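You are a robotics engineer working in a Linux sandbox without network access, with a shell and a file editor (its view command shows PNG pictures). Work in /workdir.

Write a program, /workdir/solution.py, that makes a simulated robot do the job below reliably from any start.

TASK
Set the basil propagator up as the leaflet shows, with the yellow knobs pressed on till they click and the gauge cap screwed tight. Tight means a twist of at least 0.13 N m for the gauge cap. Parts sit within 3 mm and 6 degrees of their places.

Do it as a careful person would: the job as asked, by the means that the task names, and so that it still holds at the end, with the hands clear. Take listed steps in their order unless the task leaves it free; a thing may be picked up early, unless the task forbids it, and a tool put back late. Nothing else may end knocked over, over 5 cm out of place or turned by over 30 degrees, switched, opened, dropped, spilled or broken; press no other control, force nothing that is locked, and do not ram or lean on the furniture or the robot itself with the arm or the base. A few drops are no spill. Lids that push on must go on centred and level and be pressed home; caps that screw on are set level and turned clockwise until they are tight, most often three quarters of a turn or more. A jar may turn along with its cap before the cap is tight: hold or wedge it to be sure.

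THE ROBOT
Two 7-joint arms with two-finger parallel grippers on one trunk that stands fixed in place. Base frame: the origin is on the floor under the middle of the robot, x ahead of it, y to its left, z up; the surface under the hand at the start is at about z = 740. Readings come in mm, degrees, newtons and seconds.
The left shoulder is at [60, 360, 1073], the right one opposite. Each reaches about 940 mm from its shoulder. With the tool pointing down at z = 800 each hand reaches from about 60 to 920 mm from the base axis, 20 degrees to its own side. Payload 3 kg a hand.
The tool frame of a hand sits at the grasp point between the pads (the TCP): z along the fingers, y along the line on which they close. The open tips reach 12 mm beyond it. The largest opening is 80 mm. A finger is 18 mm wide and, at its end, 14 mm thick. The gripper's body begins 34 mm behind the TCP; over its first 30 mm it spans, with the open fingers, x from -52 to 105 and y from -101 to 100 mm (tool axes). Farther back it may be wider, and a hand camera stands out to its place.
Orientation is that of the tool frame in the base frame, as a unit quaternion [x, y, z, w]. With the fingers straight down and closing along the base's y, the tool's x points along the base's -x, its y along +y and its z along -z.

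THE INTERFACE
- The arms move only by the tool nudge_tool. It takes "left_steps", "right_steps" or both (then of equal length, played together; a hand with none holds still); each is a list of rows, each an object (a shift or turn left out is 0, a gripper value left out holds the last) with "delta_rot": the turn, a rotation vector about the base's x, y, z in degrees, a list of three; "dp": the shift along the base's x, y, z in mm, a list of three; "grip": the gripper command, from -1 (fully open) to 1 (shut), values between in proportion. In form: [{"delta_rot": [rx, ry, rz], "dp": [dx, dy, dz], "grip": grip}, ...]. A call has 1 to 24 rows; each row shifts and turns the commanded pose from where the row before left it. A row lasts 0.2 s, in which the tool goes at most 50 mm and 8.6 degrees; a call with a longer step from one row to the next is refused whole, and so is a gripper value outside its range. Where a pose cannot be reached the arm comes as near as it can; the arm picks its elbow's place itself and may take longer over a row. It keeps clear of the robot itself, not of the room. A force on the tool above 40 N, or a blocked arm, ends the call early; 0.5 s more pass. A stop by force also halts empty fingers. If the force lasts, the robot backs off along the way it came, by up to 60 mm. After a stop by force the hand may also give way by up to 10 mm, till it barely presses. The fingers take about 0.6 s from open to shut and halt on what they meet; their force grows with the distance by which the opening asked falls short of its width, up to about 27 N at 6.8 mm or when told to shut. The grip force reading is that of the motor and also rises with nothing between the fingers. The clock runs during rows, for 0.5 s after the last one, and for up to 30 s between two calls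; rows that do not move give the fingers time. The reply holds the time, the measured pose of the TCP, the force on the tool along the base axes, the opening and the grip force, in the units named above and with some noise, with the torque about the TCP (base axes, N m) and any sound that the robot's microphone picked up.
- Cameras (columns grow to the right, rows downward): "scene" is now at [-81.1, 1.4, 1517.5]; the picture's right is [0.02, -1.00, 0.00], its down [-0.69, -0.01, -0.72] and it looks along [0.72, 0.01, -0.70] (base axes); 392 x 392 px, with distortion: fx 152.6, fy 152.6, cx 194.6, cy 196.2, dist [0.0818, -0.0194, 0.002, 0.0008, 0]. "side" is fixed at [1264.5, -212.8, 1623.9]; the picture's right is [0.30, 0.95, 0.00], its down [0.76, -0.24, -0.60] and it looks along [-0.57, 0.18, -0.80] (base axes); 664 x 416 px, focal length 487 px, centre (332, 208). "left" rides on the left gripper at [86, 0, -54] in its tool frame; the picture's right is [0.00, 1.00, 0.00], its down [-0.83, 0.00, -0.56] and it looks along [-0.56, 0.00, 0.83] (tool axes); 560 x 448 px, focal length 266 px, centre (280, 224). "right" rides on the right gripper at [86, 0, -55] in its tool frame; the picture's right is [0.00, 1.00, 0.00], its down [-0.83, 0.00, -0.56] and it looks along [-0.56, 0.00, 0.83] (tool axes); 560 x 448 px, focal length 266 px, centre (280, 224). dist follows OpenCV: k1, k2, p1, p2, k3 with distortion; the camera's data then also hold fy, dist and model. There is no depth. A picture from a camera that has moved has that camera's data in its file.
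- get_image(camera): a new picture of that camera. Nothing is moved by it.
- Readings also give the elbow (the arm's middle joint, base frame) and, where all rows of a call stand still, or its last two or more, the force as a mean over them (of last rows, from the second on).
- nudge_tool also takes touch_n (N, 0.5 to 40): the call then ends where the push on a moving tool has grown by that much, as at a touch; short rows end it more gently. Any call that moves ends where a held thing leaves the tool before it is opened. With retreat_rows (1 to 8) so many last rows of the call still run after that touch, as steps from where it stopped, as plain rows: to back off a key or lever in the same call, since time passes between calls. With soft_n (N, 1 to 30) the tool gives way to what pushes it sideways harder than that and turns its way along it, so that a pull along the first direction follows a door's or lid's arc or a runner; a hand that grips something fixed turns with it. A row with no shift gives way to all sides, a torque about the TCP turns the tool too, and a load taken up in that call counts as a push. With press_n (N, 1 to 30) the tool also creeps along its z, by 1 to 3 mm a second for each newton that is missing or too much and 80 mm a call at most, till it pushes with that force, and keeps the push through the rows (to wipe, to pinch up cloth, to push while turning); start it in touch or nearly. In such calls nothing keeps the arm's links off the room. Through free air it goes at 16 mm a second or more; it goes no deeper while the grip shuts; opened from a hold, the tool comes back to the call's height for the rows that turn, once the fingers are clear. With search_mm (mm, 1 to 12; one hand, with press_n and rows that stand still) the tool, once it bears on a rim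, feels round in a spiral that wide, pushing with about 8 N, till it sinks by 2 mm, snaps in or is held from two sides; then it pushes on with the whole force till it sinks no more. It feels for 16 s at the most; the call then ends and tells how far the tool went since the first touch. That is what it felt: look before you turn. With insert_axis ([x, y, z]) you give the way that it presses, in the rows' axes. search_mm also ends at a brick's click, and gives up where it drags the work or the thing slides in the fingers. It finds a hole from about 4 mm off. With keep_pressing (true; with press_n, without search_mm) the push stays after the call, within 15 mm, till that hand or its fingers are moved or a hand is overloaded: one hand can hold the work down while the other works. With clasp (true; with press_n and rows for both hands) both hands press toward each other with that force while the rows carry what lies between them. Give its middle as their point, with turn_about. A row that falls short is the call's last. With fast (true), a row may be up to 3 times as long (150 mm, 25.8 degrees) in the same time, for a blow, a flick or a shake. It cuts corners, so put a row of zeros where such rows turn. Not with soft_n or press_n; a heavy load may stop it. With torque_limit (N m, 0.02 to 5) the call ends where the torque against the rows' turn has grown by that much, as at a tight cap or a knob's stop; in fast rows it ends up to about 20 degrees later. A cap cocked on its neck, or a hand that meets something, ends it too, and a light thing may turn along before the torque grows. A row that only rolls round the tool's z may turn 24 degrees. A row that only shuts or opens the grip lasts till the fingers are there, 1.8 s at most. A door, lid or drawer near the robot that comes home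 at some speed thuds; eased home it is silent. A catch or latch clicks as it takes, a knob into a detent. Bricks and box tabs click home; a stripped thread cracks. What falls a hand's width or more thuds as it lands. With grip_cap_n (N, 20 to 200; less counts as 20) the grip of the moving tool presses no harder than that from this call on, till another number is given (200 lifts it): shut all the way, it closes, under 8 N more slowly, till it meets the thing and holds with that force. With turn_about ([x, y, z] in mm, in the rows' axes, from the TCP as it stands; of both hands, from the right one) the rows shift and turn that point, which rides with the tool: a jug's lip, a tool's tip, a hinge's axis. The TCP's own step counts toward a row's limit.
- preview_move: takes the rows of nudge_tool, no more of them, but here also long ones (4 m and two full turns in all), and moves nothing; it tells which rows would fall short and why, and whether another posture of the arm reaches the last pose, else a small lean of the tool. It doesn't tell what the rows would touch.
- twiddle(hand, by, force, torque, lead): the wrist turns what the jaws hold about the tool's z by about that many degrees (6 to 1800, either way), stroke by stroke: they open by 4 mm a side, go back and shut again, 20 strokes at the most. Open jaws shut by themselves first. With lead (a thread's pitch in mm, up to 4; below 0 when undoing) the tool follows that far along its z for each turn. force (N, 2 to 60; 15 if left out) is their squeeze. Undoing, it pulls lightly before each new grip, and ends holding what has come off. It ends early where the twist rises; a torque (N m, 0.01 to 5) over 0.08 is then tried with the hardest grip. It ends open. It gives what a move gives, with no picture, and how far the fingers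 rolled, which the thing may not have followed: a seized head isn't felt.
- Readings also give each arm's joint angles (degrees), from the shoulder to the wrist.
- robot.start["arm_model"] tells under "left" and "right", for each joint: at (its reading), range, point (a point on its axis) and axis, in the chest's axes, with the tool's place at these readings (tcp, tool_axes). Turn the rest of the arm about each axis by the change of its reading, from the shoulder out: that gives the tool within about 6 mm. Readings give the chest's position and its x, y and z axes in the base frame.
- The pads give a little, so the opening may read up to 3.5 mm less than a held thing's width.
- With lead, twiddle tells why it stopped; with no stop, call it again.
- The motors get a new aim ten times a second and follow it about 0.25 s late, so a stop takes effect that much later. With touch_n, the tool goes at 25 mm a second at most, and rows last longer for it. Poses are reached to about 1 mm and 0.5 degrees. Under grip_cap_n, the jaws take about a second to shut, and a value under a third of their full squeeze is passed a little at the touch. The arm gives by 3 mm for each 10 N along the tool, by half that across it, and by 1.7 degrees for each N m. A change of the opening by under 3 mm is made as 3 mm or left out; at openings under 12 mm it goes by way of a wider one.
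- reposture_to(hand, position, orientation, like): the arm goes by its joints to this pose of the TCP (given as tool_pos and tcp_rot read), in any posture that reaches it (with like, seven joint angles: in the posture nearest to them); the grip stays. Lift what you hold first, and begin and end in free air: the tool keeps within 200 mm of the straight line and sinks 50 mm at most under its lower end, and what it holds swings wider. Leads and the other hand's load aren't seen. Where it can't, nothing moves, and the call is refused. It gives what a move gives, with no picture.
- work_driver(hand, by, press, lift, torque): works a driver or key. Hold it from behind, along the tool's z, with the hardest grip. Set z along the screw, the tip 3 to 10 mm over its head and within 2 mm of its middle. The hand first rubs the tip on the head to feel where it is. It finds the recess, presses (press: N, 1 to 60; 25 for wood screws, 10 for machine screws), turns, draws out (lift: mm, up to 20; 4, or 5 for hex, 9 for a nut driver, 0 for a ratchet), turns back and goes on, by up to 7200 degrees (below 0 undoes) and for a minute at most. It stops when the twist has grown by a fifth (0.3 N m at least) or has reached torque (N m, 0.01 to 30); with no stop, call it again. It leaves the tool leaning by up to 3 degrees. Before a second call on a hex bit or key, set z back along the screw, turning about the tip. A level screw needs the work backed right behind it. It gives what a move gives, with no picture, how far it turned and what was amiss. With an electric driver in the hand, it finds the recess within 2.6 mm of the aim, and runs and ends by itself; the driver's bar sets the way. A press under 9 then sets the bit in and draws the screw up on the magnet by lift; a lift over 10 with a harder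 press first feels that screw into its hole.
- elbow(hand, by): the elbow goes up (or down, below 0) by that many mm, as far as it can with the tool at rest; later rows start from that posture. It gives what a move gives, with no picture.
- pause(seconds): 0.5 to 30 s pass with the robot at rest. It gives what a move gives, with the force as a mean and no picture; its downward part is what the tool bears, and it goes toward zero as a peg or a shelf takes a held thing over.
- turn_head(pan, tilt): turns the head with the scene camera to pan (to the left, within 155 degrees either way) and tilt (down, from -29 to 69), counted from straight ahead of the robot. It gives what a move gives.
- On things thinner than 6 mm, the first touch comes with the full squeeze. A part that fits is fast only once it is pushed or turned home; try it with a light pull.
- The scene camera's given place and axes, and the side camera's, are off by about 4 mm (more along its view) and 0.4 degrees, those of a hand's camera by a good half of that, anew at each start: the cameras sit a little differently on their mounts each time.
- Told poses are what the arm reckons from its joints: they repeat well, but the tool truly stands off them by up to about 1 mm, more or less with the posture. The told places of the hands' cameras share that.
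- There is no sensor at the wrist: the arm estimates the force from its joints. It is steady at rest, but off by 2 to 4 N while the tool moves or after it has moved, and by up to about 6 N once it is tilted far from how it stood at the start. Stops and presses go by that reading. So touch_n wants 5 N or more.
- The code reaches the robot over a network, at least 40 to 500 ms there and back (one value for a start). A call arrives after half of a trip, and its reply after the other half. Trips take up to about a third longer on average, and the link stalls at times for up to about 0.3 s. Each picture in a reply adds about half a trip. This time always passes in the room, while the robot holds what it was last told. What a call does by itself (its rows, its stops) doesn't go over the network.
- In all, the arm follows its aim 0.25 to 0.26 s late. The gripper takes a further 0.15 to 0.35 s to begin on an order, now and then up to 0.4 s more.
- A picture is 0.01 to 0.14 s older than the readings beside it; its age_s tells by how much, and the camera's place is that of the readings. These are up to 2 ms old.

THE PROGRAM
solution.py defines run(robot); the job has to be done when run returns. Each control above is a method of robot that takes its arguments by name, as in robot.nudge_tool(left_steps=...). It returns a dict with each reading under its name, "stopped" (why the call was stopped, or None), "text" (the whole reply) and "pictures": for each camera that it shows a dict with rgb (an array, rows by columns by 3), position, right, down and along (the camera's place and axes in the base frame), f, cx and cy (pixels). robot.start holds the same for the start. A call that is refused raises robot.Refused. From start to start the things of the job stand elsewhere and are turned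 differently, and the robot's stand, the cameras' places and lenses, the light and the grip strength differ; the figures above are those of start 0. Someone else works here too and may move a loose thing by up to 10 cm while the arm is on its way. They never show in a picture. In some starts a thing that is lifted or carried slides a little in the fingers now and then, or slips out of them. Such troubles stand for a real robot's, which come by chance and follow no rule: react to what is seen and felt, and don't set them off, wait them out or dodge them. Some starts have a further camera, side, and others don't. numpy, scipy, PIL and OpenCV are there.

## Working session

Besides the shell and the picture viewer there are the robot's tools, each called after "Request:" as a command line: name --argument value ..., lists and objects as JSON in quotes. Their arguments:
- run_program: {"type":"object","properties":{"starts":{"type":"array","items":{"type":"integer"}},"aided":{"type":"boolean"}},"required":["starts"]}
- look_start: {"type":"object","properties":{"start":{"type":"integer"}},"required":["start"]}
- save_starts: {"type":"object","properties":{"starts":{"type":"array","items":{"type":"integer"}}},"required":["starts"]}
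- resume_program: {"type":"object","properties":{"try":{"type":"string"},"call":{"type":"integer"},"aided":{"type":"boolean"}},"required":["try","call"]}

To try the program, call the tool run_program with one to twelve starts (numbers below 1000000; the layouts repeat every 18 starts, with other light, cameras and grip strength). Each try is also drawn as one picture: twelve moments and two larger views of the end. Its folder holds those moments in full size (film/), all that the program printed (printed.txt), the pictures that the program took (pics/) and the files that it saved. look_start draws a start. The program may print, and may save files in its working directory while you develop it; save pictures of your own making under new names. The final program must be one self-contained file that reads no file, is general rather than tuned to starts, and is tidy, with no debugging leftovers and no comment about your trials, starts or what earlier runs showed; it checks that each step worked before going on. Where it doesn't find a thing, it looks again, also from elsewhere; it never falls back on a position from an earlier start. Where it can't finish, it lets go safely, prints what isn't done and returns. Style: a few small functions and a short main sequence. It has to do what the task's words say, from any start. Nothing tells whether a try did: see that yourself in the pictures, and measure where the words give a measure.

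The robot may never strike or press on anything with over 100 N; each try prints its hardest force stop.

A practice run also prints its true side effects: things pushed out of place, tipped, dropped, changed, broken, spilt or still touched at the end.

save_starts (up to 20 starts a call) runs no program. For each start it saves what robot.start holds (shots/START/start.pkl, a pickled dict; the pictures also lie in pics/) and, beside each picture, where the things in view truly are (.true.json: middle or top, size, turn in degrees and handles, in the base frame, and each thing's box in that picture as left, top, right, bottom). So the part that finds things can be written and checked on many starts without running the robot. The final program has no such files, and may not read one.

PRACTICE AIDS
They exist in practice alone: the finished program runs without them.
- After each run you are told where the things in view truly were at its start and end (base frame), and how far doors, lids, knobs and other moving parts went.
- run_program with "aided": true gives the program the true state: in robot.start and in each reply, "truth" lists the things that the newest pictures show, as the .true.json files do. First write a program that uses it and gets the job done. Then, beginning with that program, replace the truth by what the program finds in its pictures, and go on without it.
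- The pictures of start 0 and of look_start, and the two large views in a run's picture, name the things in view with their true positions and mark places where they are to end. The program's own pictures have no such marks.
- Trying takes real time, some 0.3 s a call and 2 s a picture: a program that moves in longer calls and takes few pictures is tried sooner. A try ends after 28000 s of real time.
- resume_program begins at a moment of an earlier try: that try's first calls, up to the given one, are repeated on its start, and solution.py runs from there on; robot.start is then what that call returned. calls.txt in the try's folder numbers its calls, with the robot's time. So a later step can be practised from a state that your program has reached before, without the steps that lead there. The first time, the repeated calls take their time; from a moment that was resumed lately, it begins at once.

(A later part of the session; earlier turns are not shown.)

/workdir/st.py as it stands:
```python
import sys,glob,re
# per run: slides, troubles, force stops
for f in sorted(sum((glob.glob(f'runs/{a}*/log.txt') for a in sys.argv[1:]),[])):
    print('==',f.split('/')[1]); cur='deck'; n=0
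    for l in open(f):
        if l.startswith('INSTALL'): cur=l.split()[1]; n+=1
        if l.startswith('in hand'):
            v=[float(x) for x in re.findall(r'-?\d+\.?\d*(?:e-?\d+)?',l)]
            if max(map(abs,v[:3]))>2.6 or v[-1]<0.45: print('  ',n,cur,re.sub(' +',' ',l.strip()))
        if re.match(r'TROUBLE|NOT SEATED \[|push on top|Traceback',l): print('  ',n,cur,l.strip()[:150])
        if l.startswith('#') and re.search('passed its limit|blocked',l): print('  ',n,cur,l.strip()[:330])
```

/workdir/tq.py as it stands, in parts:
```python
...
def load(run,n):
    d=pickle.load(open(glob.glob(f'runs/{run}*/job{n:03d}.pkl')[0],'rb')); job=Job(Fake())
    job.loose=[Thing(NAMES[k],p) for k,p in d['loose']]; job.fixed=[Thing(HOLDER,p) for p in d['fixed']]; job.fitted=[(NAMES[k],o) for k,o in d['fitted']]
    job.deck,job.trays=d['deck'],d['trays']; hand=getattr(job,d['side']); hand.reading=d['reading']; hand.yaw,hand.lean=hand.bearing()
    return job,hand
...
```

Request:
run_program --starts '[1039,1041,1045,1047,1030,1031,1032,1033,1034,1035]' --aided true

```text
start 1039: the program ran to its end; ended at 1289 s after 759 calls; force stops 0; side effects: none; picture: runs/045_start1039/film.png
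truly, at the start (base frame, mm): propagator tank middle [785.0, -24.0, 778.0], turned 174.0 degrees; planting deck middle [648.0, 234.0, 758.0], turned -89.0 degrees; level float middle [827.0, 288.0, 796.0], turned -89.0 degrees; seedling pot middle [619.0, -254.0, 766.0], turned -97.0 degrees; basil seedling middle [609.0, -335.0, 780.0], turned 173.0 degrees; clear dome middle [599.0, -419.0, 776.0], turned -97.0 degrees; seedling pot middle [696.0, -263.0, 766.0], turned -97.0 degrees; basil seedling middle [686.0, -344.0, 780.0], turned -152.0 degrees; clear dome middle [676.0, -429.0, 776.0], turned -97.0 degrees; seedling pot middle [773.0, -272.0, 766.0], turned -97.0 degrees; basil seedling middle [764.0, -354.0, 780.0], turned -117.0 degrees; clear dome middle [753.0, -438.0, 776.0], turned -97.0 degrees; seedling pot middle [851.0, -282.0, 766.0], turned -97.0 degrees; basil seedling middle [841.0, -363.0, 780.0], turned -82.0 degrees; clear dome middle [831.0, -447.0, 776.0], turned -97.0 degrees; locking knob middle [892.0, 259.0, 747.0], turned 36.0 degrees
truly, at the end (base frame, mm): propagator tank middle [626.0, -46.0, 778.0], turned -90.0 degrees; planting deck middle [626.0, -47.0, 814.0], turned -90.0 degrees; level float middle [626.0, -46.0, 793.0], turned -130.0 degrees; seedling pot middle [666.0, -100.0, 794.0], turned -64.0 degrees; basil seedling middle [668.0, 6.0, 811.0], turned -178.0 degrees; clear dome middle [667.0, 6.0, 838.0], turned -61.0 degrees; seedling pot middle [585.0, 5.0, 794.0], turned -61.0 degrees; basil seedling middle [666.0, -100.0, 811.0], turned -170.0 degrees; clear dome middle [667.0, -101.0, 838.0], turned -68.0 degrees; seedling pot middle [585.0, -99.0, 794.0], turned -148.0 degrees; basil seedling middle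 [585.0, 6.0, 811.0], turned -32.0 degrees; clear dome middle [584.0, 4.0, 838.0], turned -56.0 degrees; seedling pot middle [667.0, 6.0, 794.0], turned -112.0 degrees; basil seedling middle [585.0, -100.0, 811.0], turned -75.0 degrees; clear dome middle [584.0, -100.0, 838.0], turned -64.0 degrees; locking knob middle [558.0, 57.0, 814.0], turned -10.0 degrees
The propagator is set up.

start 1041: the program ran to its end; ended at 1921 s after 1072 calls; force stops 0; side effects: none; picture: runs/045_start1041/film.png
truly, at the start (base frame, mm): propagator tank middle [736.0, -60.0, 778.0], turned 86.0 degrees; planting deck middle [665.0, 237.0, 758.0], turned -87.0 degrees; level float middle [843.0, 295.0, 796.0], turned -87.0 degrees; seedling pot middle [593.0, -273.0, 766.0], turned -91.0 degrees; basil seedling middle [592.0, -355.0, 780.0], turned 179.0 degrees; clear dome middle [591.0, -440.0, 776.0], turned -91.0 degrees; seedling pot middle [671.0, -274.0, 766.0], turned -91.0 degrees; basil seedling middle [670.0, -356.0, 780.0], turned -146.0 degrees; clear dome middle [669.0, -441.0, 776.0], turned -91.0 degrees; seedling pot middle [749.0, -275.0, 766.0], turned -91.0 degrees; basil seedling middle [748.0, -357.0, 780.0], turned -111.0 degrees; clear dome middle [747.0, -442.0, 776.0], turned -91.0 degrees; seedling pot middle [827.0, -276.0, 766.0], turned -91.0 degrees; basil seedling middle [826.0, -358.0, 780.0], turned -76.0 degrees; clear dome middle [825.0, -443.0, 776.0], turned -91.0 degrees; locking knob middle [864.0, 363.0, 751.0], turned 92.0 degrees
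truly, at the end (base frame, mm): propagator tank middle [623.0, -49.0, 778.0], turned 90.0 degrees; planting deck middle [623.0, -50.0, 814.0], turned -90.0 degrees; level float middle [624.0, -48.0, 793.0], turned -128.0 degrees; seedling pot middle [665.0, -102.0, 794.0], turned -67.0 degrees; basil seedling middle [584.0, -103.0, 811.0], turned -129.0 degrees; clear dome middle [665.0, -102.0, 838.0], turned -69.0 degrees; seedling pot middle [584.0, -103.0, 794.0], turned -151.0 degrees; basil seedling middle [664.0, 4.0, 811.0], turned -136.0 degrees; clear dome middle [664.0, 3.0, 838.0], turned -62.0 degrees; seedling pot middle [582.0, 2.0, 794.0], turned -3.0 degrees; basil seedling middle [665.0, -103.0, 811.0], turned -129.0 degrees; clear dome middle [584.0, -103.0, 838.0], turned -58.0 degrees; seedling pot middle [664.0, 4.0, 794.0], turned -117.0 degrees; basil seedling middle [582.0, 3.0, 811.0], turned 19.0 degrees; clear dome middle [583.0, 3.0, 838.0], turned -50.0 degrees; locking knob middle [691.0, 54.0, 814.0], turned 66.0 degrees
Trouble: the seedling is not seen in the fingers.
The propagator is set up.

start 1045: the program ran to its end; ended at 1387 s after 765 calls; force stops 0; side effects: none; picture: runs/045_start1045/film.png
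truly, at the start (base frame, mm): propagator tank middle [761.0, -56.0, 778.0], turned -10.0 degrees; planting deck middle [649.0, 241.0, 758.0], turned -88.0 degrees; level float middle [827.0, 297.0, 796.0], turned -88.0 degrees; seedling pot middle [630.0, -282.0, 766.0], turned -90.0 degrees; basil seedling middle [630.0, -364.0, 780.0], turned -180.0 degrees; clear dome middle [630.0, -449.0, 776.0], turned -90.0 degrees; seedling pot middle [708.0, -282.0, 766.0], turned -90.0 degrees; basil seedling middle [708.0, -364.0, 780.0], turned -145.0 degrees; clear dome middle [708.0, -449.0, 776.0], turned -90.0 degrees; seedling pot middle [786.0, -281.0, 766.0], turned -90.0 degrees; basil seedling middle [786.0, -363.0, 780.0], turned -110.0 degrees; clear dome middle [786.0, -448.0, 776.0], turned -90.0 degrees; seedling pot middle [864.0, -281.0, 766.0], turned -90.0 degrees; basil seedling middle [864.0, -363.0, 780.0], turned -75.0 degrees; clear dome middle [864.0, -448.0, 776.0], turned -90.0 degrees; locking knob middle [804.0, 356.0, 751.0], turned 156.0 degrees
truly, at the end (base frame, mm): propagator tank middle [624.0, -43.0, 778.0], turned 89.0 degrees; planting deck middle [624.0, -43.0, 814.0], turned -91.0 degrees; level float middle [624.0, -43.0, 793.0], turned -119.0 degrees; seedling pot middle [665.0, 9.0, 794.0], turned -27.0 degrees; basil seedling middle [664.0, 10.0, 811.0], turned -168.0 degrees; clear dome middle [582.0, 11.0, 838.0], turned -46.0 degrees; seedling pot middle [663.0, -96.0, 794.0], turned -173.0 degrees; basil seedling middle [663.0, -97.0, 811.0], turned -161.0 degrees; clear dome middle [664.0, -96.0, 838.0], turned -59.0 degrees; seedling pot middle [582.0, 11.0, 794.0], turned -171.0 degrees; basil seedling middle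 [582.0, 10.0, 811.0], turned -24.0 degrees; clear dome middle [665.0, 9.0, 838.0], turned -51.0 degrees; seedling pot middle [583.0, -95.0, 794.0], turned -68.0 degrees; basil seedling middle [581.0, -95.0, 811.0], turned -68.0 degrees; clear dome middle [582.0, -95.0, 838.0], turned -57.0 degrees; locking knob middle [694.0, 59.0, 815.0], turned 55.0 degrees
The propagator is set up.

start 1047: the program ran to its end; ended at 1590 s after 787 calls; force stops 0; side effects: none; picture: runs/045_start1047/film.png
truly, at the start (base frame, mm): propagator tank middle [770.0, -13.0, 778.0], turned -90.0 degrees; planting deck middle [669.0, 292.0, 758.0], turned -92.0 degrees; level float middle [851.0, 334.0, 796.0], turned -92.0 degrees; seedling pot middle [597.0, -222.0, 766.0], turned -87.0 degrees; basil seedling middle [601.0, -304.0, 780.0], turned -177.0 degrees; clear dome middle [606.0, -389.0, 776.0], turned -87.0 degrees; seedling pot middle [675.0, -218.0, 766.0], turned -87.0 degrees; basil seedling middle [679.0, -300.0, 780.0], turned -142.0 degrees; clear dome middle [683.0, -385.0, 776.0], turned -87.0 degrees; seedling pot middle [753.0, -214.0, 766.0], turned -87.0 degrees; basil seedling middle [757.0, -296.0, 780.0], turned -107.0 degrees; clear dome middle [761.0, -381.0, 776.0], turned -87.0 degrees; seedling pot middle [831.0, -210.0, 766.0], turned -87.0 degrees; basil seedling middle [835.0, -292.0, 780.0], turned -72.0 degrees; clear dome middle [839.0, -377.0, 776.0], turned -87.0 degrees; locking knob middle [800.0, 409.0, 751.0], turned -170.0 degrees
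truly, at the end (base frame, mm): propagator tank middle [629.0, 1.0, 778.0], turned -91.0 degrees; planting deck middle [629.0, 1.0, 814.0], turned -90.0 degrees; level float middle [630.0, 2.0, 793.0], turned -123.0 degrees; seedling pot middle [671.0, -51.0, 794.0], turned -65.0 degrees; basil seedling middle [670.0, 54.0, 811.0], turned -169.0 degrees; clear dome middle [588.0, -52.0, 838.0], turned -53.0 degrees; seedling pot middle [588.0, 54.0, 794.0], turned -73.0 degrees; basil seedling middle [671.0, -51.0, 811.0], turned -161.0 degrees; clear dome middle [588.0, 53.0, 838.0], turned -47.0 degrees; seedling pot middle [589.0, -53.0, 794.0], turned -159.0 degrees; basil seedling middle [588.0, 54.0, 811.0], turned -26.0 degrees; clear dome middle [671.0, -52.0, 838.0], turned -59.0 degrees; seedling pot middle [669.0, 54.0, 794.0], turned -115.0 degrees; basil seedling middle [587.0, -52.0, 811.0], turned -67.0 degrees; clear dome middle [670.0, 54.0, 838.0], turned -51.0 degrees; locking knob middle [563.0, 105.0, 814.0], turned 83.0 degrees
The propagator is set up.

start 1030: the program ran to its end; ended at 1336 s after 808 calls; force stops 0; side effects: none; picture: runs/045_start1030/film.png
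truly, at the start (base frame, mm): propagator tank middle [745.0, -21.0, 778.0], turned -85.0 degrees; planting deck middle [646.0, 290.0, 758.0], turned 86.0 degrees; level float middle [840.0, 344.0, 796.0], turned -92.0 degrees; seedling pot middle [586.0, -224.0, 766.0], turned -89.0 degrees; basil seedling middle [588.0, -306.0, 780.0], turned -179.0 degrees; clear dome middle [589.0, -391.0, 776.0], turned -89.0 degrees; seedling pot middle [664.0, -223.0, 766.0], turned -89.0 degrees; basil seedling middle [666.0, -305.0, 780.0], turned -144.0 degrees; clear dome middle [667.0, -390.0, 776.0], turned -89.0 degrees; seedling pot middle [742.0, -222.0, 766.0], turned -89.0 degrees; basil seedling middle [744.0, -304.0, 780.0], turned -109.0 degrees; clear dome middle [745.0, -389.0, 776.0], turned -89.0 degrees; seedling pot middle [820.0, -220.0, 766.0], turned -89.0 degrees; basil seedling middle [822.0, -302.0, 780.0], turned -74.0 degrees; clear dome middle [823.0, -387.0, 776.0], turned -89.0 degrees; locking knob middle [774.0, 300.0, 751.0], turned 13.0 degrees
truly, at the end (base frame, mm): propagator tank middle [618.0, 8.0, 778.0], turned -90.0 degrees; planting deck middle [617.0, 8.0, 814.0], turned 90.0 degrees; level float middle [617.0, 9.0, 793.0], turned -123.0 degrees; seedling pot middle [658.0, -46.0, 794.0], turned -56.0 degrees; basil seedling middle [659.0, 61.0, 811.0], turned -171.0 degrees; clear dome middle [577.0, -46.0, 838.0], turned -55.0 degrees; seedling pot middle [578.0, -46.0, 794.0], turned -151.0 degrees; basil seedling middle [659.0, -46.0, 811.0], turned -162.0 degrees; clear dome middle [575.0, 60.0, 838.0], turned -47.0 degrees; seedling pot middle [575.0, 60.0, 794.0], turned -12.0 degrees; basil seedling middle [575.0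, 60.0, 811.0], turned -26.0 degrees; clear dome middle [658.0, -46.0, 838.0], turned -59.0 degrees; seedling pot middle [659.0, 61.0, 794.0], turned -115.0 degrees; basil seedling middle [577.0, -46.0, 811.0], turned -68.0 degrees; clear dome middle [659.0, 61.0, 838.0], turned -51.0 degrees; locking knob middle [685.0, 112.0, 814.0], turned 87.0 degrees
Trouble: the knob is not where it was seen.
The propagator is set up.

start 1031: the program ran to its end; ended at 1350 s after 840 calls; force stops 1, the hardest at 40 N; side effects: none; picture: runs/045_start1031/film.png
truly, at the start (base frame, mm): propagator tank middle [779.0, -46.0, 778.0], turned -70.0 degrees; planting deck middle [667.0, 253.0, 758.0], turned -89.0 degrees; level float middle [846.0, 306.0, 796.0], turned -89.0 degrees; seedling pot middle [611.0, -274.0, 766.0], turned -86.0 degrees; basil seedling middle [618.0, -355.0, 780.0], turned -176.0 degrees; clear dome middle [624.0, -440.0, 776.0], turned -86.0 degrees; seedling pot middle [689.0, -268.0, 766.0], turned -86.0 degrees; basil seedling middle [695.0, -349.0, 780.0], turned -141.0 degrees; clear dome middle [702.0, -434.0, 776.0], turned -86.0 degrees; seedling pot middle [767.0, -261.0, 766.0], turned -86.0 degrees; basil seedling middle [773.0, -343.0, 780.0], turned -106.0 degrees; clear dome middle [780.0, -428.0, 776.0], turned -86.0 degrees; seedling pot middle [845.0, -255.0, 766.0], turned -86.0 degrees; basil seedling middle [851.0, -337.0, 780.0], turned -71.0 degrees; clear dome middle [858.0, -422.0, 776.0], turned -86.0 degrees; locking knob middle [874.0, 260.0, 751.0], turned 114.0 degrees
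truly, at the end (base frame, mm): propagator tank middle [636.0, -31.0, 778.0], turned -90.0 degrees; planting deck middle [636.0, -32.0, 814.0], turned -90.0 degrees; level float middle [635.0, -31.0, 793.0], turned -130.0 degrees; seedling pot middle [678.0, -85.0, 794.0], turned -60.0 degrees; basil seedling middle [595.0, -85.0, 811.0], turned -169.0 degrees; clear dome middle [596.0, 22.0, 838.0], turned -42.0 degrees; seedling pot middle [595.0, -85.0, 794.0], turned -147.0 degrees; basil seedling middle [596.0, 22.0, 811.0], turned -56.0 degrees; clear dome middle [678.0, -86.0, 838.0], turned -55.0 degrees; seedling pot middle [596.0, 22.0, 794.0], turned -108.0 degrees; basil seedling middle [678.0, -86.0, 811.0], turned -123.0 degrees; clear dome middle [678.0, 21.0, 838.0], turned -48.0 degrees; seedling pot middle [678.0, 21.0, 794.0], turned -112.0 degrees; basil seedling middle [677.0, 21.0, 811.0], turned -61.0 degrees; clear dome middle [596.0, -86.0, 838.0], turned -54.0 degrees; locking knob middle [568.0, 72.0, 814.0], turned 81.0 degrees
The propagator is set up.

start 1032: the program ran to its end; ended at 1823 s after 1114 calls; force stops 0; side effects: none; picture: runs/045_start1032/film.png
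truly, at the start (base frame, mm): propagator tank middle [694.0, -96.0, 778.0], turned 29.0 degrees; planting deck middle [661.0, 198.0, 758.0], turned -92.0 degrees; level float middle [843.0, 242.0, 796.0], turned -92.0 degrees; seedling pot middle [620.0, -311.0, 766.0], turned -93.0 degrees; basil seedling middle [615.0, -393.0, 780.0], turned 177.0 degrees; clear dome middle [610.0, -478.0, 776.0], turned -93.0 degrees; seedling pot middle [698.0, -316.0, 766.0], turned -93.0 degrees; basil seedling middle [693.0, -398.0, 780.0], turned -148.0 degrees; clear dome middle [688.0, -483.0, 776.0], turned -93.0 degrees; seedling pot middle [776.0, -320.0, 766.0], turned -93.0 degrees; basil seedling middle [771.0, -402.0, 780.0], turned -113.0 degrees; clear dome middle [766.0, -487.0, 776.0], turned -93.0 degrees; seedling pot middle [853.0, -325.0, 766.0], turned -93.0 degrees; basil seedling middle [849.0, -407.0, 780.0], turned -78.0 degrees; clear dome middle [844.0, -491.0, 776.0], turned -93.0 degrees; locking knob middle [793.0, 240.0, 751.0], turned -168.0 degrees
truly, at the end (base frame, mm): propagator tank middle [635.0, -91.0, 778.0], turned 90.0 degrees; planting deck middle [636.0, -91.0, 814.0], turned -90.0 degrees; level float middle [635.0, -91.0, 793.0], turned -117.0 degrees; seedling pot middle [678.0, -38.0, 794.0], turned -31.0 degrees; basil seedling middle [594.0, -144.0, 811.0], turned -168.0 degrees; clear dome middle [596.0, -143.0, 838.0], turned -59.0 degrees; seedling pot middle [595.0, -37.0, 794.0], turned -11.0 degrees; basil seedling middle [595.0, -37.0, 811.0], turned -154.0 degrees; clear dome middle [596.0, -37.0, 838.0], turned -51.0 degrees; seedling pot middle [594.0, -143.0, 794.0], turned -154.0 degrees; basil seedling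 middle [677.0, -144.0, 811.0], turned -121.0 degrees; clear dome middle [677.0, -144.0, 838.0], turned -64.0 degrees; seedling pot middle [676.0, -144.0, 794.0], turned -147.0 degrees; basil seedling middle [678.0, -39.0, 811.0], turned -57.0 degrees; clear dome middle [678.0, -39.0, 838.0], turned -56.0 degrees; locking knob middle [703.0, -195.0, 814.0], turned 160.0 degrees
Trouble: the deck is not down on its studs.
Trouble: the knob is not where it was seen.
Trouble: the knob does not go into its place.
The propagator is set up.

start 1033: the program ran to its end; ended at 1393 s after 842 calls; force stops 0; side effects: none; picture: runs/045_start1033/film.png
truly, at the start (base frame, mm): propagator tank middle [716.0, 17.0, 778.0], turned -176.0 degrees; planting deck middle [670.0, 291.0, 758.0], turned -90.0 degrees; level float middle [850.0, 341.0, 796.0], turned -90.0 degrees; seedling pot middle [621.0, -202.0, 766.0], turned -95.0 degrees; basil seedling middle [614.0, -283.0, 780.0], turned 175.0 degrees; clear dome middle [607.0, -368.0, 776.0], turned -95.0 degrees; seedling pot middle [699.0, -208.0, 766.0], turned -95.0 degrees; basil seedling middle [692.0, -290.0, 780.0], turned -150.0 degrees; clear dome middle [685.0, -375.0, 776.0], turned -95.0 degrees; seedling pot middle [776.0, -215.0, 766.0], turned -95.0 degrees; basil seedling middle [770.0, -296.0, 780.0], turned -115.0 degrees; clear dome middle [762.0, -381.0, 776.0], turned -95.0 degrees; seedling pot middle [854.0, -221.0, 766.0], turned -95.0 degrees; basil seedling middle [847.0, -303.0, 780.0], turned -80.0 degrees; clear dome middle [840.0, -388.0, 776.0], turned -95.0 degrees; locking knob middle [882.0, 407.0, 751.0], turned 48.0 degrees
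truly, at the end (base frame, mm): propagator tank middle [644.0, 2.0, 778.0], turned -90.0 degrees; planting deck middle [644.0, 2.0, 814.0], turned -90.0 degrees; level float middle [643.0, 2.0, 793.0], turned -131.0 degrees; seedling pot middle [684.0, 56.0, 794.0], turned -44.0 degrees; basil seedling middle [685.0, 55.0, 811.0], turned -179.0 degrees; clear dome middle [685.0, 56.0, 838.0], turned -60.0 degrees; seedling pot middle [685.0, -50.0, 794.0], turned -121.0 degrees; basil seedling middle [686.0, -49.0, 811.0], turned -169.0 degrees; clear dome middle [686.0, -51.0, 838.0], turned -67.0 degrees; seedling pot middle [602.0, 55.0, 794.0], turned -119.0 degrees; basil seedling middle [602.0, 55.0, 811.0], turned -32.0 degrees; clear dome middle [602.0, 54.0, 838.0], turned -56.0 degrees; seedling pot middle [602.0, -50.0, 794.0], turned -125.0 degrees; basil seedling middle [604.0, -51.0, 811.0], turned -73.0 degrees; clear dome middle [603.0, -51.0, 838.0], turned -67.0 degrees; locking knob middle [576.0, -101.0, 814.0], turned 13.0 degrees
The propagator is set up.

start 1034: the program ran to its end; ended at 1530 s after 853 calls; force stops 1, the hardest at 40 N; side effects: none; picture: runs/045_start1034/film.png
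truly, at the start (base frame, mm): propagator tank middle [672.0, -47.0, 778.0], turned -100.0 degrees; planting deck middle [679.0, 243.0, 758.0], turned -89.0 degrees; level float middle [859.0, 295.0, 796.0], turned -89.0 degrees; seedling pot middle [612.0, -275.0, 766.0], turned -91.0 degrees; basil seedling middle [610.0, -357.0, 780.0], turned 179.0 degrees; clear dome middle [608.0, -442.0, 776.0], turned -91.0 degrees; seedling pot middle [690.0, -277.0, 766.0], turned -91.0 degrees; basil seedling middle [688.0, -359.0, 780.0], turned -146.0 degrees; clear dome middle [686.0, -444.0, 776.0], turned -91.0 degrees; seedling pot middle [768.0, -279.0, 766.0], turned -91.0 degrees; basil seedling middle [766.0, -361.0, 780.0], turned -111.0 degrees; clear dome middle [764.0, -446.0, 776.0], turned -91.0 degrees; seedling pot middle [846.0, -281.0, 766.0], turned -91.0 degrees; basil seedling middle [844.0, -363.0, 780.0], turned -76.0 degrees; clear dome middle [842.0, -448.0, 776.0], turned -91.0 degrees; locking knob middle [813.0, 369.0, 751.0], turned -158.0 degrees
truly, at the end (base frame, mm): propagator tank middle [634.0, -42.0, 778.0], turned -89.0 degrees; planting deck middle [634.0, -43.0, 814.0], turned -89.0 degrees; level float middle [635.0, -41.0, 793.0], turned -130.0 degrees; seedling pot middle [677.0, -95.0, 794.0], turned -67.0 degrees; basil seedling middle [675.0, 11.0, 811.0], turned -161.0 degrees; clear dome middle [595.0, -96.0, 838.0], turned -58.0 degrees; seedling pot middle [594.0, -96.0, 794.0], turned -152.0 degrees; basil seedling middle [676.0, -95.0, 811.0], turned -164.0 degrees; clear dome middle [592.0, 10.0, 838.0], turned -47.0 degrees; seedling pot middle [592.0, 9.0, 794.0], turned -63.0 degrees; basil seedling middle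 [592.0, 9.0, 811.0], turned -16.0 degrees; clear dome middle [676.0, -96.0, 838.0], turned -61.0 degrees; seedling pot middle [674.0, 12.0, 794.0], turned -107.0 degrees; basil seedling middle [594.0, -96.0, 811.0], turned -71.0 degrees; clear dome middle [674.0, 11.0, 838.0], turned -54.0 degrees; locking knob middle [700.0, 62.0, 814.0], turned -174.0 degrees
Trouble: the knob is not where it was seen.
The propagator is set up.

start 1035: the program ran to its end; ended at 1637 s after 995 calls; force stops 0; side effects: none; picture: runs/045_start1035/film.png
truly, at the start (base frame, mm): propagator tank middle [761.0, -92.0, 778.0], turned -162.0 degrees; planting deck middle [653.0, 192.0, 758.0], turned -88.0 degrees; level float middle [831.0, 248.0, 796.0], turned -88.0 degrees; seedling pot middle [625.0, -309.0, 766.0], turned -94.0 degrees; basil seedling middle [620.0, -391.0, 780.0], turned 176.0 degrees; clear dome middle [615.0, -475.0, 776.0], turned -94.0 degrees; seedling pot middle [703.0, -314.0, 766.0], turned -94.0 degrees; basil seedling middle [698.0, -395.0, 780.0], turned -149.0 degrees; clear dome middle [693.0, -480.0, 776.0], turned -94.0 degrees; seedling pot middle [781.0, -318.0, 766.0], turned -94.0 degrees; basil seedling middle [776.0, -400.0, 780.0], turned -114.0 degrees; clear dome middle [770.0, -485.0, 776.0], turned -94.0 degrees; seedling pot middle [859.0, -323.0, 766.0], turned -94.0 degrees; basil seedling middle [854.0, -405.0, 780.0], turned -79.0 degrees; clear dome middle [848.0, -490.0, 776.0], turned -94.0 degrees; locking knob middle [908.0, 258.0, 747.0], turned 150.0 degrees
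truly, at the end (base frame, mm): propagator tank middle [632.0, -95.0, 778.0], turned -90.0 degrees; planting deck middle [633.0, -95.0, 814.0], turned -90.0 degrees; level float middle [631.0, -96.0, 793.0], turned -108.0 degrees; seedling pot middle [674.0, -41.0, 794.0], turned -31.0 degrees; basil seedling middle [674.0, -42.0, 811.0], turned -163.0 degrees; clear dome middle [674.0, -42.0, 838.0], turned -54.0 degrees; seedling pot middle [674.0, -148.0, 794.0], turned -179.0 degrees; basil seedling middle [675.0, -147.0, 811.0], turned -157.0 degrees; clear dome middle [674.0, -148.0, 838.0], turned -40.0 degrees; seedling pot middle [592.0, -42.0, 794.0], turned -66.0 degrees; basil seedling middle [592.0, -42.0, 811.0], turned -120.0 degrees; clear dome middle [591.0, -147.0, 838.0], turned -138.0 degrees; seedling pot middle [591.0, -148.0, 794.0], turned -64.0 degrees; basil seedling middle [591.0, -147.0, 811.0], turned -63.0 degrees; clear dome middle [592.0, -43.0, 838.0], turned -53.0 degrees; locking knob middle [564.0, 8.0, 814.0], turned 113.0 degrees
Trouble: the deck is not in the fingers.
Trouble: the dome is not in the fingers.
The propagator is set up.
```

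```bash
cd /workdir && python t_acc6.py 045; python ev.py 045 all; python st.py 045 | cut -c1-220
```

```text
pot 40
   err [0.15 0.08] [0.84 0.44]
   one [0.64 0.08] [0.83 0.44]
   short [-0.15  0.08] [0.34 0.34]
   aim [0. 0.] [0. 0.]
   moved [-0.01  0.01] [0.23 0.22]
   rest [0.3 0. ] [0.82 0.4 ]
   |err| [0.82 1.27 1.42 1.65]
   x ~ h50x,h50z,h15x,h15z,1 [0.5  0.52 0.29 0.41 0.14] 0.66
      1041 (53, 41, -28) [1.65 0.13] [ 0.01 -1.65] [-0.79 -0.16] [0. 0.]
      1033 (-53, 41, -28) [1.45 0.71] [-1.55  0.45] [0.46 0.28] [0. 0.]
      1039 (-53, 41, -28) [-1.33  0.58] [1.11 0.92] [-0.76  0.82] [0. 0.]
seedling 40
   err [-0.01  0.11] [0.68 0.5 ]
   one [0.83 0.11] [0.76 0.5 ]
   short [-0.01 -0.02] [0.34 0.4 ]
   aim [0.14 0.05] [0.38 0.23]
   moved [0.01 0.03] [0.16 0.15]
   rest [-0.15  0.07] [0.61 0.43]
   |err| [0.79 0.97 1.15 1.87]
   x ~ h50x,h50z,h15x,h15z,1 [-0.29 -0.22 -0.6   0.36  0.21] 0.5
      1039 (53, -41, -23) [-1.64 -0.89] [ 1.78 -0.56] [-0.65 -0.33] [-0.19 -0.24]
      1031 (53, 41, -23) [-1.23 -0.28] [0.37 1.21] [-0.48  0.24] [-0.03 -0.06]
      1033 (-53, -41, -23) [-0.25  1.24] [0.53 1.14] [-0.17  0.14] [0.56 0.34]
dome 40
   err [-0.1  -0.19] [0.69 0.55]
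   one [-0.38 -0.19] [0.71 0.55]
   short [-0.12 -0.13] [0.29 0.36]
   aim [0.2  0.02] [0.3  0.32]
   moved [-0.    0.01] [0.19 0.25]
   rest [-0.19 -0.07] [0.55 0.5 ]
   |err| [0.69 1.17 1.41 1.79]
   x ~ h50x,h50z,h15x,h15z,1 [-0.44 -0.01  1.22  0.   -0.45] 0.35
      1031 (-53, 41, 6) [-0.99 -1.49] [ 1.56 -0.87] [-0.04 -0.36] [ 0.09 -0.39]
      1033 (53, 41, 6) [ 1.55 -0.44] [-0.96 -1.3 ] [-0.07 -0.56] [0.23 0.29]
      1041 (-53, 41, 6) [-1.41 -0.7 ] [ 1.58 -0.  ] [-0.58 -0.17] [-0.28 -0.1 ]
1030 knob F(778,205 t0 l0 y-12 g15)@160 T:is not where it was seen F(728,255 t0 l0 y-9 g25)@200 
1030 knob F(829,416 t0 l0 y-96 g7)@347 P(m39 605,345 y-152 l0) F(606,345 t0 l0 y-2 g41)@383 
1031 knob F(790,225 t0 l6 y-10 g10)@213 FORCE 
1031 knob F(float 847,306 t0 l0 y-4 g50)@318 P(m39 611,342 y-12 l0) F(gauge cap 848,206 t0 l6 y-11 g27)@354 P(m39 614,207 y-5 l6) F(874,261 t0 l18 y-7 g5)@389 P(m37 749,209 y-22 l18) F(749,210 t0 l0 y-12 g18)@424 
1032 knob F(777,143 t0 l18 y-17 g25)@338 T:is not where it was seen F(799,225 t0 l18 y-0 g9)@379 
1032 knob F(755,58 t0 l0 y-94 g16)@430 T:does not go into its place P(m39 622,225 y-44 l0) F(782,148 t89 l20 y35 g19)@619 P(m26 710,136 y71 l-46) F(711,136 t0 l0 y-29 g15)@659 
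1032 knob F(617,219 t88 l20 y-136 g17)@711 P(m29 622,267 y-119 l-46) F(622,268 t0 l0 y-9 g27)@755 
1032 knob F(float 850,231 t0 l6 y-9 g50)@803 P(m39 624,270 y-19 l6) F(gauge cap 854,121 t0 l12 y-17 g22)@838 P(m38 619,135 y-12 l12) F(862,174 t0 l12 y-13 g16)@873 
1033 knob F(float 854,342 t0 l0 y-1 g50)@259 P(m39 616,382 y-8 l0) F(882,407 t0 l12 y3 g20)@294 P(m39 616,247 y-1 l12) F(616,248 t0 l0 y-11 g23)@330 
1033 knob F(gauge cap 850,241 t0 l6 y-8 g46)@378 P(m39 615,247 y-1 l6) F(909,294 t0 l23 y-4 g8)@417 
1034 knob F(814,368 t0 l0 y91 g22)@261 T:is not where it was seen F(754,296 t0 l0 y-5 g27)@299 
1034 knob F(float 861,295 t0 l6 y-5 g50)@349 P(m39 625,333 y-13 l6) F(888,347 t0 l12 y-1 g6)@384 P(m38 627,198 y-6 l12) F(626,198 t0 l0 y-16 g19)@421 FORCE 
1035 knob F(float 832,249 t0 l0 y-8 g50)@370 P(m39 595,281 y2 l0) F(906,260 t0 l23 y3 g11)@409 
1035 dome F(771,-484 t0 l0 y-10 g9)@1128 T:is not in the fingers F(616,-475 t0 l0 y-12 g9)@1191 
1035 dome F(660,-381 t147 l-50 y-32 g28)@1347 P(m8 674,-414 y107 l7) F(679,-425 t91 l30 y-73 g13)@1393 P(m39 625,-397 y-73 l-60) F(625,-394 t0 l0 y-3 g9)@1434 
1039 knob F(float 826,292 t0 l0 y-5 g50)@311 P(m40 587,331 y-13 l0) F(888,259 t0 l18 y13 g18)@347 
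1041 knob F(864,362 t0 l6 y30 g7)@268 P(m39 609,278 y22 l6) F(610,278 t0 l0 y-8 g27)@303 
1041 knob F(float 845,294 t0 l0 y-5 g50)@353 P(m39 607,323 y-14 l0) F(906,320 t0 l23 y-3 g12)@388 
1041 seedling F(593,-357 t0 l0 y0 g14)@787 T:is not seen in the fingers P(m38 597,-269 y-20 l0) F(670,-358 t0 l0 y0 g14)@906 
1041 seedling F(dome 669,-443 t0 l0 y-8 g38)@1189 P(m38 596,-270 y-0 l0) F(dome 591,-441 t0 l0 y-9 g29)@1225 P(m37 776,-272 y-3 l0) F(581,-368 t88 l25 y63 g12)@1261 P(m33 594,-444 y80 l-56) F(592,-454 t0 l0 y-10 g11)@1336 
1045 knob F(847,365 t0 l0 y20 g8)@324 P(m40 591,284 y22 l0) F(589,287 t0 l0 y-8 g41)@363 
== 045_start1030
   1 knob TROUBLE the knob is not where it was seen 170.1
== 045_start1031
   2 knob #161 240.9 nudge l n1  [569.1, -135.4, 819.2] F [1.5, -1.9, 1.4] Tz 0.15 w 27.8 J [24, 48, 24, 92, -27, 40, 15] stopped in row 1 (left hand): the force on the tool passed its limit at 40 N (the readings are fro
== 045_start1032
   0 deck TROUBLE the deck is not down on its studs 125.1
   0 deck in hand [ 4.7 -0. -3.6] [ 0.1 -0.3] 0.96
   1 knob TROUBLE the knob is not where it was seen 285.4
   2 knob in hand [-0.1 0.1 0.6] [0.3 0.6] 0.43
   2 knob TROUBLE the knob does not go into its place 453.2
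   11 seedling in hand [-0.1 0.2 -2.7] [ 0.8 -3.1] 0.91
   17 dome in hand [0.4 0.3 2.8] [-1.4 1.1] 0.75
== 045_start1033
   5 float in hand [0.9 0.5 3.3] [-0.1 0.4] 0.61
   18 dome in hand [0.2 0.9 4.2] [-0.6 1.2] 0.59
== 045_start1034
   3 knob TROUBLE the knob is not where it was seen 292.6
   4 knob #313 577.7 nudge l n8 {'press_n': 22, 'insert_axis': [0, 0, -1]} [565.6, 60.7, 818.9] F [-0.3, -0.8, -1.2] Tz 0.1 w 16.9 J [16, 30, 15, 119, -14, 32, 10] heard: snap|stopped in row 5 (left hand): the force on t
   17 dome in hand [ 0.5 -0.4 7.2] [-0.5 1.6] 0.74
== 045_start1035
   0 deck TROUBLE the deck is not in the fingers 115.3
   15 dome TROUBLE the dome is not in the fingers 1136.3
== 045_start1039
== 045_start1041
   11 seedling in hand [-0.2 0.1 0.7] [-0.1 0.8] 0.13
   11 seedling TROUBLE the seedling is not seen in the fingers 992.0
== 045_start1045
== 045_start1047
   13 seedling in hand [ 0.1 0.6 -2.7] [-0.1 -2.7] 0.81
```

```bash
cd /workdir && for s in 1031 1034; do f=runs/045_start$s/log.txt; n=$(grep -n "passed its limit\|blocked" $f | head -1 | cut -d: -f1); echo == $s line $n; grep -n INSTALL $f | awk -F: -v n=$n '$1<n' | tail -1; sed -n "$((n-9)),$((n+5))p" $f | grep -v "^  fit" | sed 's/ J \[[^]]*\]//' | cut -c1-260; done; echo == 1045; grep -E "INSTALL knob|heard|push on top" runs/045_start1045/log.txt | sed 's/ J \[[^]]*\]//' | cut -c1-220 | head -14
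```

```text
== 1031 line 260
212:INSTALL knob (-103, 68, 5)
#155 231.1 nudge l n3  [569.5, -137.2, 835.7] F [0.6, -0.3, 1.0] Tz 0.36 w 17.1 
#156 231.9 nudge l n1  [569.4, -137.2, 835.9] F [0.6, -0.3, 1.0] Tz 0.36 w 17.1 
#157 233.8 nudge l n7 {'touch_n': 6} [569.3, -136.6, 823.1] F [2.0, -2.3, 2.2] Tz 0.26 w 17.1 stopped in row 7 (left hand): the force on the tool changed by as much as was asked; the commanded pose now lies on the row's line, as far along as the tool got
short [0.1 0.1 1.2]
#158 236.0 nudge l n8 {'press_n': 15, 'insert_axis': [0, 0, -1]} [569.9, -136.9, 823.0] F [0.4, -0.4, 15.2] Tz 0.29 w 17.1 
#159 238.1 nudge l n8 {'press_n': 22, 'insert_axis': [0, 0, -1]} [570.1, -137.1, 820.6] F [-1.8, 2.0, 20.7] Tz 0.27 w 17.1 heard: snap
#160 239.8 nudge l n6 {'press_n': 4, 'insert_axis': [0, 0, -1]} [569.4, -136.8, 820.5] F [3.1, -4.2, 4.0] Tz 0.27 w 16.8 
#161 240.9 nudge l n1  [569.1, -135.4, 819.2] F [1.5, -1.9, 1.4] Tz 0.15 w 27.8 stopped in row 1 (left hand): the force on the tool passed its limit at 40 N (the readings are from after the stop); the commanded pose is now the measured one
#162 241.6 nudge l n1  [569.1, -135.4, 819.2] F [1.1, -1.6, 1.2] Tz 0.15 w 27.8 
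#163 243.8 nudge l n8  [569.2, -135.9, 910.2] F [1.3, -1.5, -1.3] Tz -0.06 w 27.8 
#164 244.5 nudge l n1  [569.7, -137.2, 909.7] F [0.3, -1.7, -0.8] Tz -0.02 w 27.8 
  look 33 left tcp [ 569.8 -137.1  909.9] yaw -44 lean 6 w 27.8
== 1034 line 461
348:INSTALL knob (103, 68, 5)
in hand [-0.1  0.2  0.2] [0.4 1.4] 0.98
#309 570.5 nudge l n2  [565.5, 61.8, 834.5] F [-0.3, -0.7, -0.3] Tz -0.06 w 17.1 
#310 571.4 nudge l n1  [565.4, 61.9, 834.5] F [-0.3, -0.6, -0.4] Tz -0.06 w 17.1 
#311 573.6 nudge l n7 {'touch_n': 6} [564.7, 61.0, 821.2] F [-1.2, -0.1, -0.2] Tz 0.18 w 17.1 stopped in row 7 (left hand): the force on the tool changed by as much as was asked; the commanded pose now lies on the row's line, as far along as the tool got
short [-0.2 -0.6  0.6]
#312 575.9 nudge l n8 {'press_n': 15, 'insert_axis': [0, 0, -1]} [565.3, 60.6, 820.8] F [-4.5, 0.8, 15.5] Tz 0.1 w 17.1 
#313 577.7 nudge l n8 {'press_n': 22, 'insert_axis': [0, 0, -1]} [565.6, 60.7, 818.9] F [-0.3, -0.8, -1.2] Tz 0.1 w 16.9 heard: snap|stopped in row 5 (left hand): the force on the tool passed its limit at 40 N (the readings are from after the stop); the comman
#314 579.6 nudge l n6 {'press_n': 4, 'insert_axis': [0, 0, -1]} [565.5, 60.7, 818.9] F [-3.4, 1.0, 5.4] Tz 0.11 w 16.9 
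#315 581.4 nudge l n1  [565.5, 60.8, 818.9] F [-0.5, -0.9, -1.2] Tz 0.08 w 28.1 
#316 583.8 nudge l n8  [565.8, 60.6, 906.9] F [-0.8, -2.0, -1.3] Tz 0.08 w 28.1 
#317 584.7 nudge l n1  [565.9, 60.8, 910.8] F [-0.5, -0.5, -1.2] Tz -0.03 w 28.1 
#318 585.7 nudge l n1  [565.0, 61.6, 910.1] F [-0.2, -1.2, -1.0] Tz 0.07 w 28.1 
== 1045
INSTALL knob (-103, -68, 5)
#128 222.4 nudge l n8 {'press_n': 22, 'insert_axis': [0, 0, -1]} [691.6, -149.6, 820.1] F [-2.6, 3.3, 20.3] Tz 0.01 w 17.1 heard: snap
INSTALL knob (-103, 68, 5)
#159 273.1 nudge l n8 {'press_n': 22, 'insert_axis': [0, 0, -1]} [554.4, -146.8, 820.2] F [-1.7, 2.7, 22.1] Tz 0.04 w 16.8 heard: snap
INSTALL knob (103, -68, 5)
#197 333.8 nudge l n8 {'press_n': 30, 'insert_axis': [0, 0, -1]} [694.5, 56.9, 818.0] F [-4.8, 3.1, 29.2] Tz 0.12 w 17.1 heard: snap
#198 335.7 nudge l n6 {'press_n': 4, 'insert_axis': [0, 0, -1]} [693.6, 57.2, 818.5] F [2.5, -0.9, 5.4] Tz 0.02 w 17.1 heard: pop
INSTALL knob (103, 68, 5)
#261 467.8 nudge l n8 {'press_n': 22, 'insert_axis': [0, 0, -1]} [556.0, 59.4, 820.2] F [-2.4, 1.3, 22.1] Tz 0.09 w 17.1 heard: snap
```

```bash
cd /workdir && grep -h -o "heard: [a-z, ]*" runs/0[34]*/log.txt | sort | uniq -c; echo; grep -c "pop" runs/*/log.txt | grep -v ":0"; echo; grep -n "heard.*pop" runs/*/log.txt | sed 's/ J \[[^]]*\]//' | cut -c1-230 | tail -30; head -5 runs/043_start1039/calls.txt | cut -c1-200; grep -il "snap\|heard" runs/043*/calls.txt | wc -l
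```

```text
      1 heard: pop
    266 heard: snap
     81 heard: thud
      7 heard: thud, thud
      1 heard: thud, thud, thud, thud

runs/045_start1045/log.txt:1

runs/045_start1045/log.txt:316:#198 335.7 nudge l n6 {'press_n': 4, 'insert_axis': [0, 0, -1]} [693.6, 57.2, 818.5] F [2.5, -0.9, 5.4] Tz 0.02 w 17.1 heard: pop
1 1.8 s nudge_tool
2 3.1 s pause
3 3.2 s get_image
4 5.8 s nudge_tool
5 7.1 s pause
0
```

```bash
cd /workdir && f=runs/045_start1045/log.txt; n=$(grep -n "heard: pop" $f | head -1 | cut -d: -f1); sed -n "$((n-22)),$((n+10))p" $f | grep -v "^  fit knob" | sed 's/ J \[[^]]*\]//' | cut -c1-200; python - <<'EOF'
import pickle,glob
for f in sorted(glob.glob('runs/045_start1045/t[0-9]*.pkl'))[36:60:2]:
    print(f[-8:],[(x['name'][-9:],x['centre'],x['tilt'],x['foot_top_z']) for x in pickle.load(open(f,'rb')) if 'knob' in x['name'] and x['centre'][2]>800])
EOF
```

```text
in hand [ 0.  -0.4 -0. ] [ 0.3 -1.2] 1.0
#186 317.5 nudge l n3  [695.9, 55.6, 846.9] F [1.1, -0.2, 2.7] Tz 0.23 w 17.1 
  look 37 left tcp [695.9  55.6 847. ] yaw -26 lean 0 w 17.1
in hand [-0.   0.1 -0.1] [-0.3 -0.7] 1.0
  fit deck v[36, 37] -> [623.5 -44.3 800.   88.6   0.    0. ] d [-0.8  1.1  0.   0.2  0.   0. ] m 0.87 
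  fit stud v[36, 37] -> [692.4  57.5 805.    0.    0.    0. ] d [-1.6  0.4  0.   0.   0.   0. ] m 0.78 
#189 320.7 nudge l n2  [692.5, 58.2, 835.0] F [0.1, -0.7, 0.3] Tz 0.22 w 17.1 
#190 321.6 nudge l n1  [692.7, 58.2, 835.2] F [0.2, -0.7, 0.3] Tz 0.23 w 17.1 
#191 322.6 nudge l n1  [691.5, 56.8, 835.3] F [0.5, 0.2, -0.3] Tz 0.13 w 17.1 
#192 323.5 nudge l n1  [692.9, 56.9, 835.0] F [1.2, -1.4, -0.3] Tz 0.07 w 17.1 
#193 324.4 nudge l n1  [692.6, 57.9, 835.2] F [0.7, -0.9, -0.6] Tz 0.1 w 17.1 
#194 326.7 nudge l n7 {'touch_n': 6} [692.2, 57.9, 821.3] F [1.2, -0.9, 1.8] Tz 0.02 w 17.1 stopped in row 7 (left hand): the force on the tool changed by as much as was asked; the commanded pose now 
short [-0.2  0.3 -0. ]
#195 329.1 nudge l n8 {'press_n': 15, 'insert_axis': [0, 0, -1]} [693.0, 57.6, 821.2] F [-1.2, 1.3, 14.7] Tz 0.07 w 17.1 
#196 331.4 nudge l n8 {'press_n': 22, 'insert_axis': [0, 0, -1]} [694.0, 56.9, 819.2] F [-1.0, 0.9, 20.7] Tz 0.11 w 17.5 
#197 333.8 nudge l n8 {'press_n': 30, 'insert_axis': [0, 0, -1]} [694.5, 56.9, 818.0] F [-4.8, 3.1, 29.2] Tz 0.12 w 17.1 heard: snap
#198 335.7 nudge l n6 {'press_n': 4, 'insert_axis': [0, 0, -1]} [693.6, 57.2, 818.5] F [2.5, -0.9, 5.4] Tz 0.02 w 17.1 heard: pop
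#199 337.5 nudge l n1  [693.6, 57.1, 818.6] F [2.0, -1.5, 0.5] Tz 0.0 w 28.3 
#200 339.8 nudge l n8  [692.3, 57.7, 907.8] F [0.7, 0.9, -0.8] Tz -0.17 w 28.3 
#201 340.8 nudge l n1  [693.9, 56.7, 909.6] F [0.6, 0.5, -0.5] Tz -0.2 w 28.3 
  look 38 left tcp [693.9  56.7 909.6] yaw -26 lean 0 w 28.3
  fit deck v[38] -> [622.8 -43.8 800.   89.1   0.    0. ] d [-0.7  0.5  0.   0.5  0.   0. ] m 0.94 
INSTALL knob (103, 68, 5)
FETCH knob [  0.   20.4 -31.1   8.1] [847.2 364.9 744.1   0.    0.    0. ] job004
#204 343.9 nudge l n1  [693.9, 56.7, 909.6] F [0.5, 0.4, -0.4] Tz -0.19 w 28.3 
#205 347.4 nudge l n14  [846.8, 365.3, 909.3] F [2.4, -0.7, 2.7] Tz -0.14 w 28.3 
t037.pkl [('king knob', [696.0, 56.0, 841.0], 0, [833.0, 848.0])]
t039.pkl [('king knob', [693.0, 58.0, 815.0], 0, [807.0, 822.0])]
t041.pkl [('king knob', [693.0, 58.0, 815.0], 0, [807.0, 822.0])]
t043.pkl [('king knob', [693.0, 58.0, 815.0], 0, [807.0, 822.0])]
t045.pkl [('king knob', [693.0, 58.0, 815.0], 0, [807.0, 822.0])]
t047.pkl [('king knob', [693.0, 58.0, 815.0], 0, [807.0, 822.0])]
t049.pkl [('king knob', [693.0, 59.0, 815.0], 0, [807.0, 822.0])]
t051.pkl [('king knob', [693.0, 59.0, 815.0], 0, [807.0, 822.0])]
t053.pkl [('king knob', [693.0, 59.0, 815.0], 0, [807.0, 822.0])]
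t055.pkl [('king knob', [693.0, 59.0, 815.0], 0, [807.0, 822.0])]
t057.pkl [('king knob', [693.0, 59.0, 815.0], 0, [807.0, 822.0])]
t059.pkl [('king knob', [693.0, 59.0, 815.0], 0, [807.0, 822.0])]
```

```bash
cd /workdir && grep -n "heard(" src/*.py; grep -c "push on top" runs/*/log.txt | grep -v ":0" | tail -8; cat x_resume.py; sed -n 196,200p runs/045_start1045/calls.txt; grep "fit deck" runs/045_start1045/log.txt | grep "\[.*\]$" | sed -n 4p | cut -c1-200
```

```text
src/d_hand.py:158:    def heard(self, *sounds):
src/e_job.py:423:            if not hand.heard('snap', 'click'):
src/e_job.py:467:        if not hand.heard('snap', 'click'):
src/e_job.py:475:    require(hand.heard('snap', 'click'), 'a knob does not click')
runs/036_start306/log.txt:1


def _go(robot):
    """Rebuild the job's state at this moment of the earlier try and carry on from the mishap."""
    job = Job(robot); hand = job.right
    hand.mount[:] = [1.56, -0.93, 1.09, 0.22, 0.19, 0.08]
    job.deck = pose_at(638.32, -44.67, 800, -89.64)
    job.trays = {'left': pose_at(742, 244, TRAY, 3), 'right': pose_at(723, -357, TRAY, -1)}
    job.fitted = [(p, o) for p in (KNOB, FLOAT, CAP, POT) for o in SEATS[p]] + [(SEEDLING, o) for o in SEATS[SEEDLING] if job.seat(o)[0] > 640]
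    job.loose = [Thing(DOME, pose_at(x, y, TRAY)) for x, y in ((605, -439), (683, -441), (761, -442), (839, -444))] + [Thing(SEEDLING, pose_at(841, -359, TRAY))]
    search(job, hand, SEEDLING)
    for part in (SEEDLING, DOME):
        for offset in sorted(job.missing(part), key=lambda o: -apart(job.seat(o), hand.shoulder)):
            install(job, hand, part, offset)
    check_domes(job, hand); hand.retire(); print('done')
_run = _go
196 331.4 s nudge_tool
197 333.8 s nudge_tool
198 335.7 s nudge_tool
199 337.5 s nudge_tool
200 339.8 s nudge_tool
  fit deck v[19, 20, 21] -> [622.9 -45.9 800.   89.7   0.    0. ] d [-0.  0.  0.  0.  0.  0.] m 0.89 [1.0, 0.68, 0.28, 0.07, 0.21, 0.09]
```

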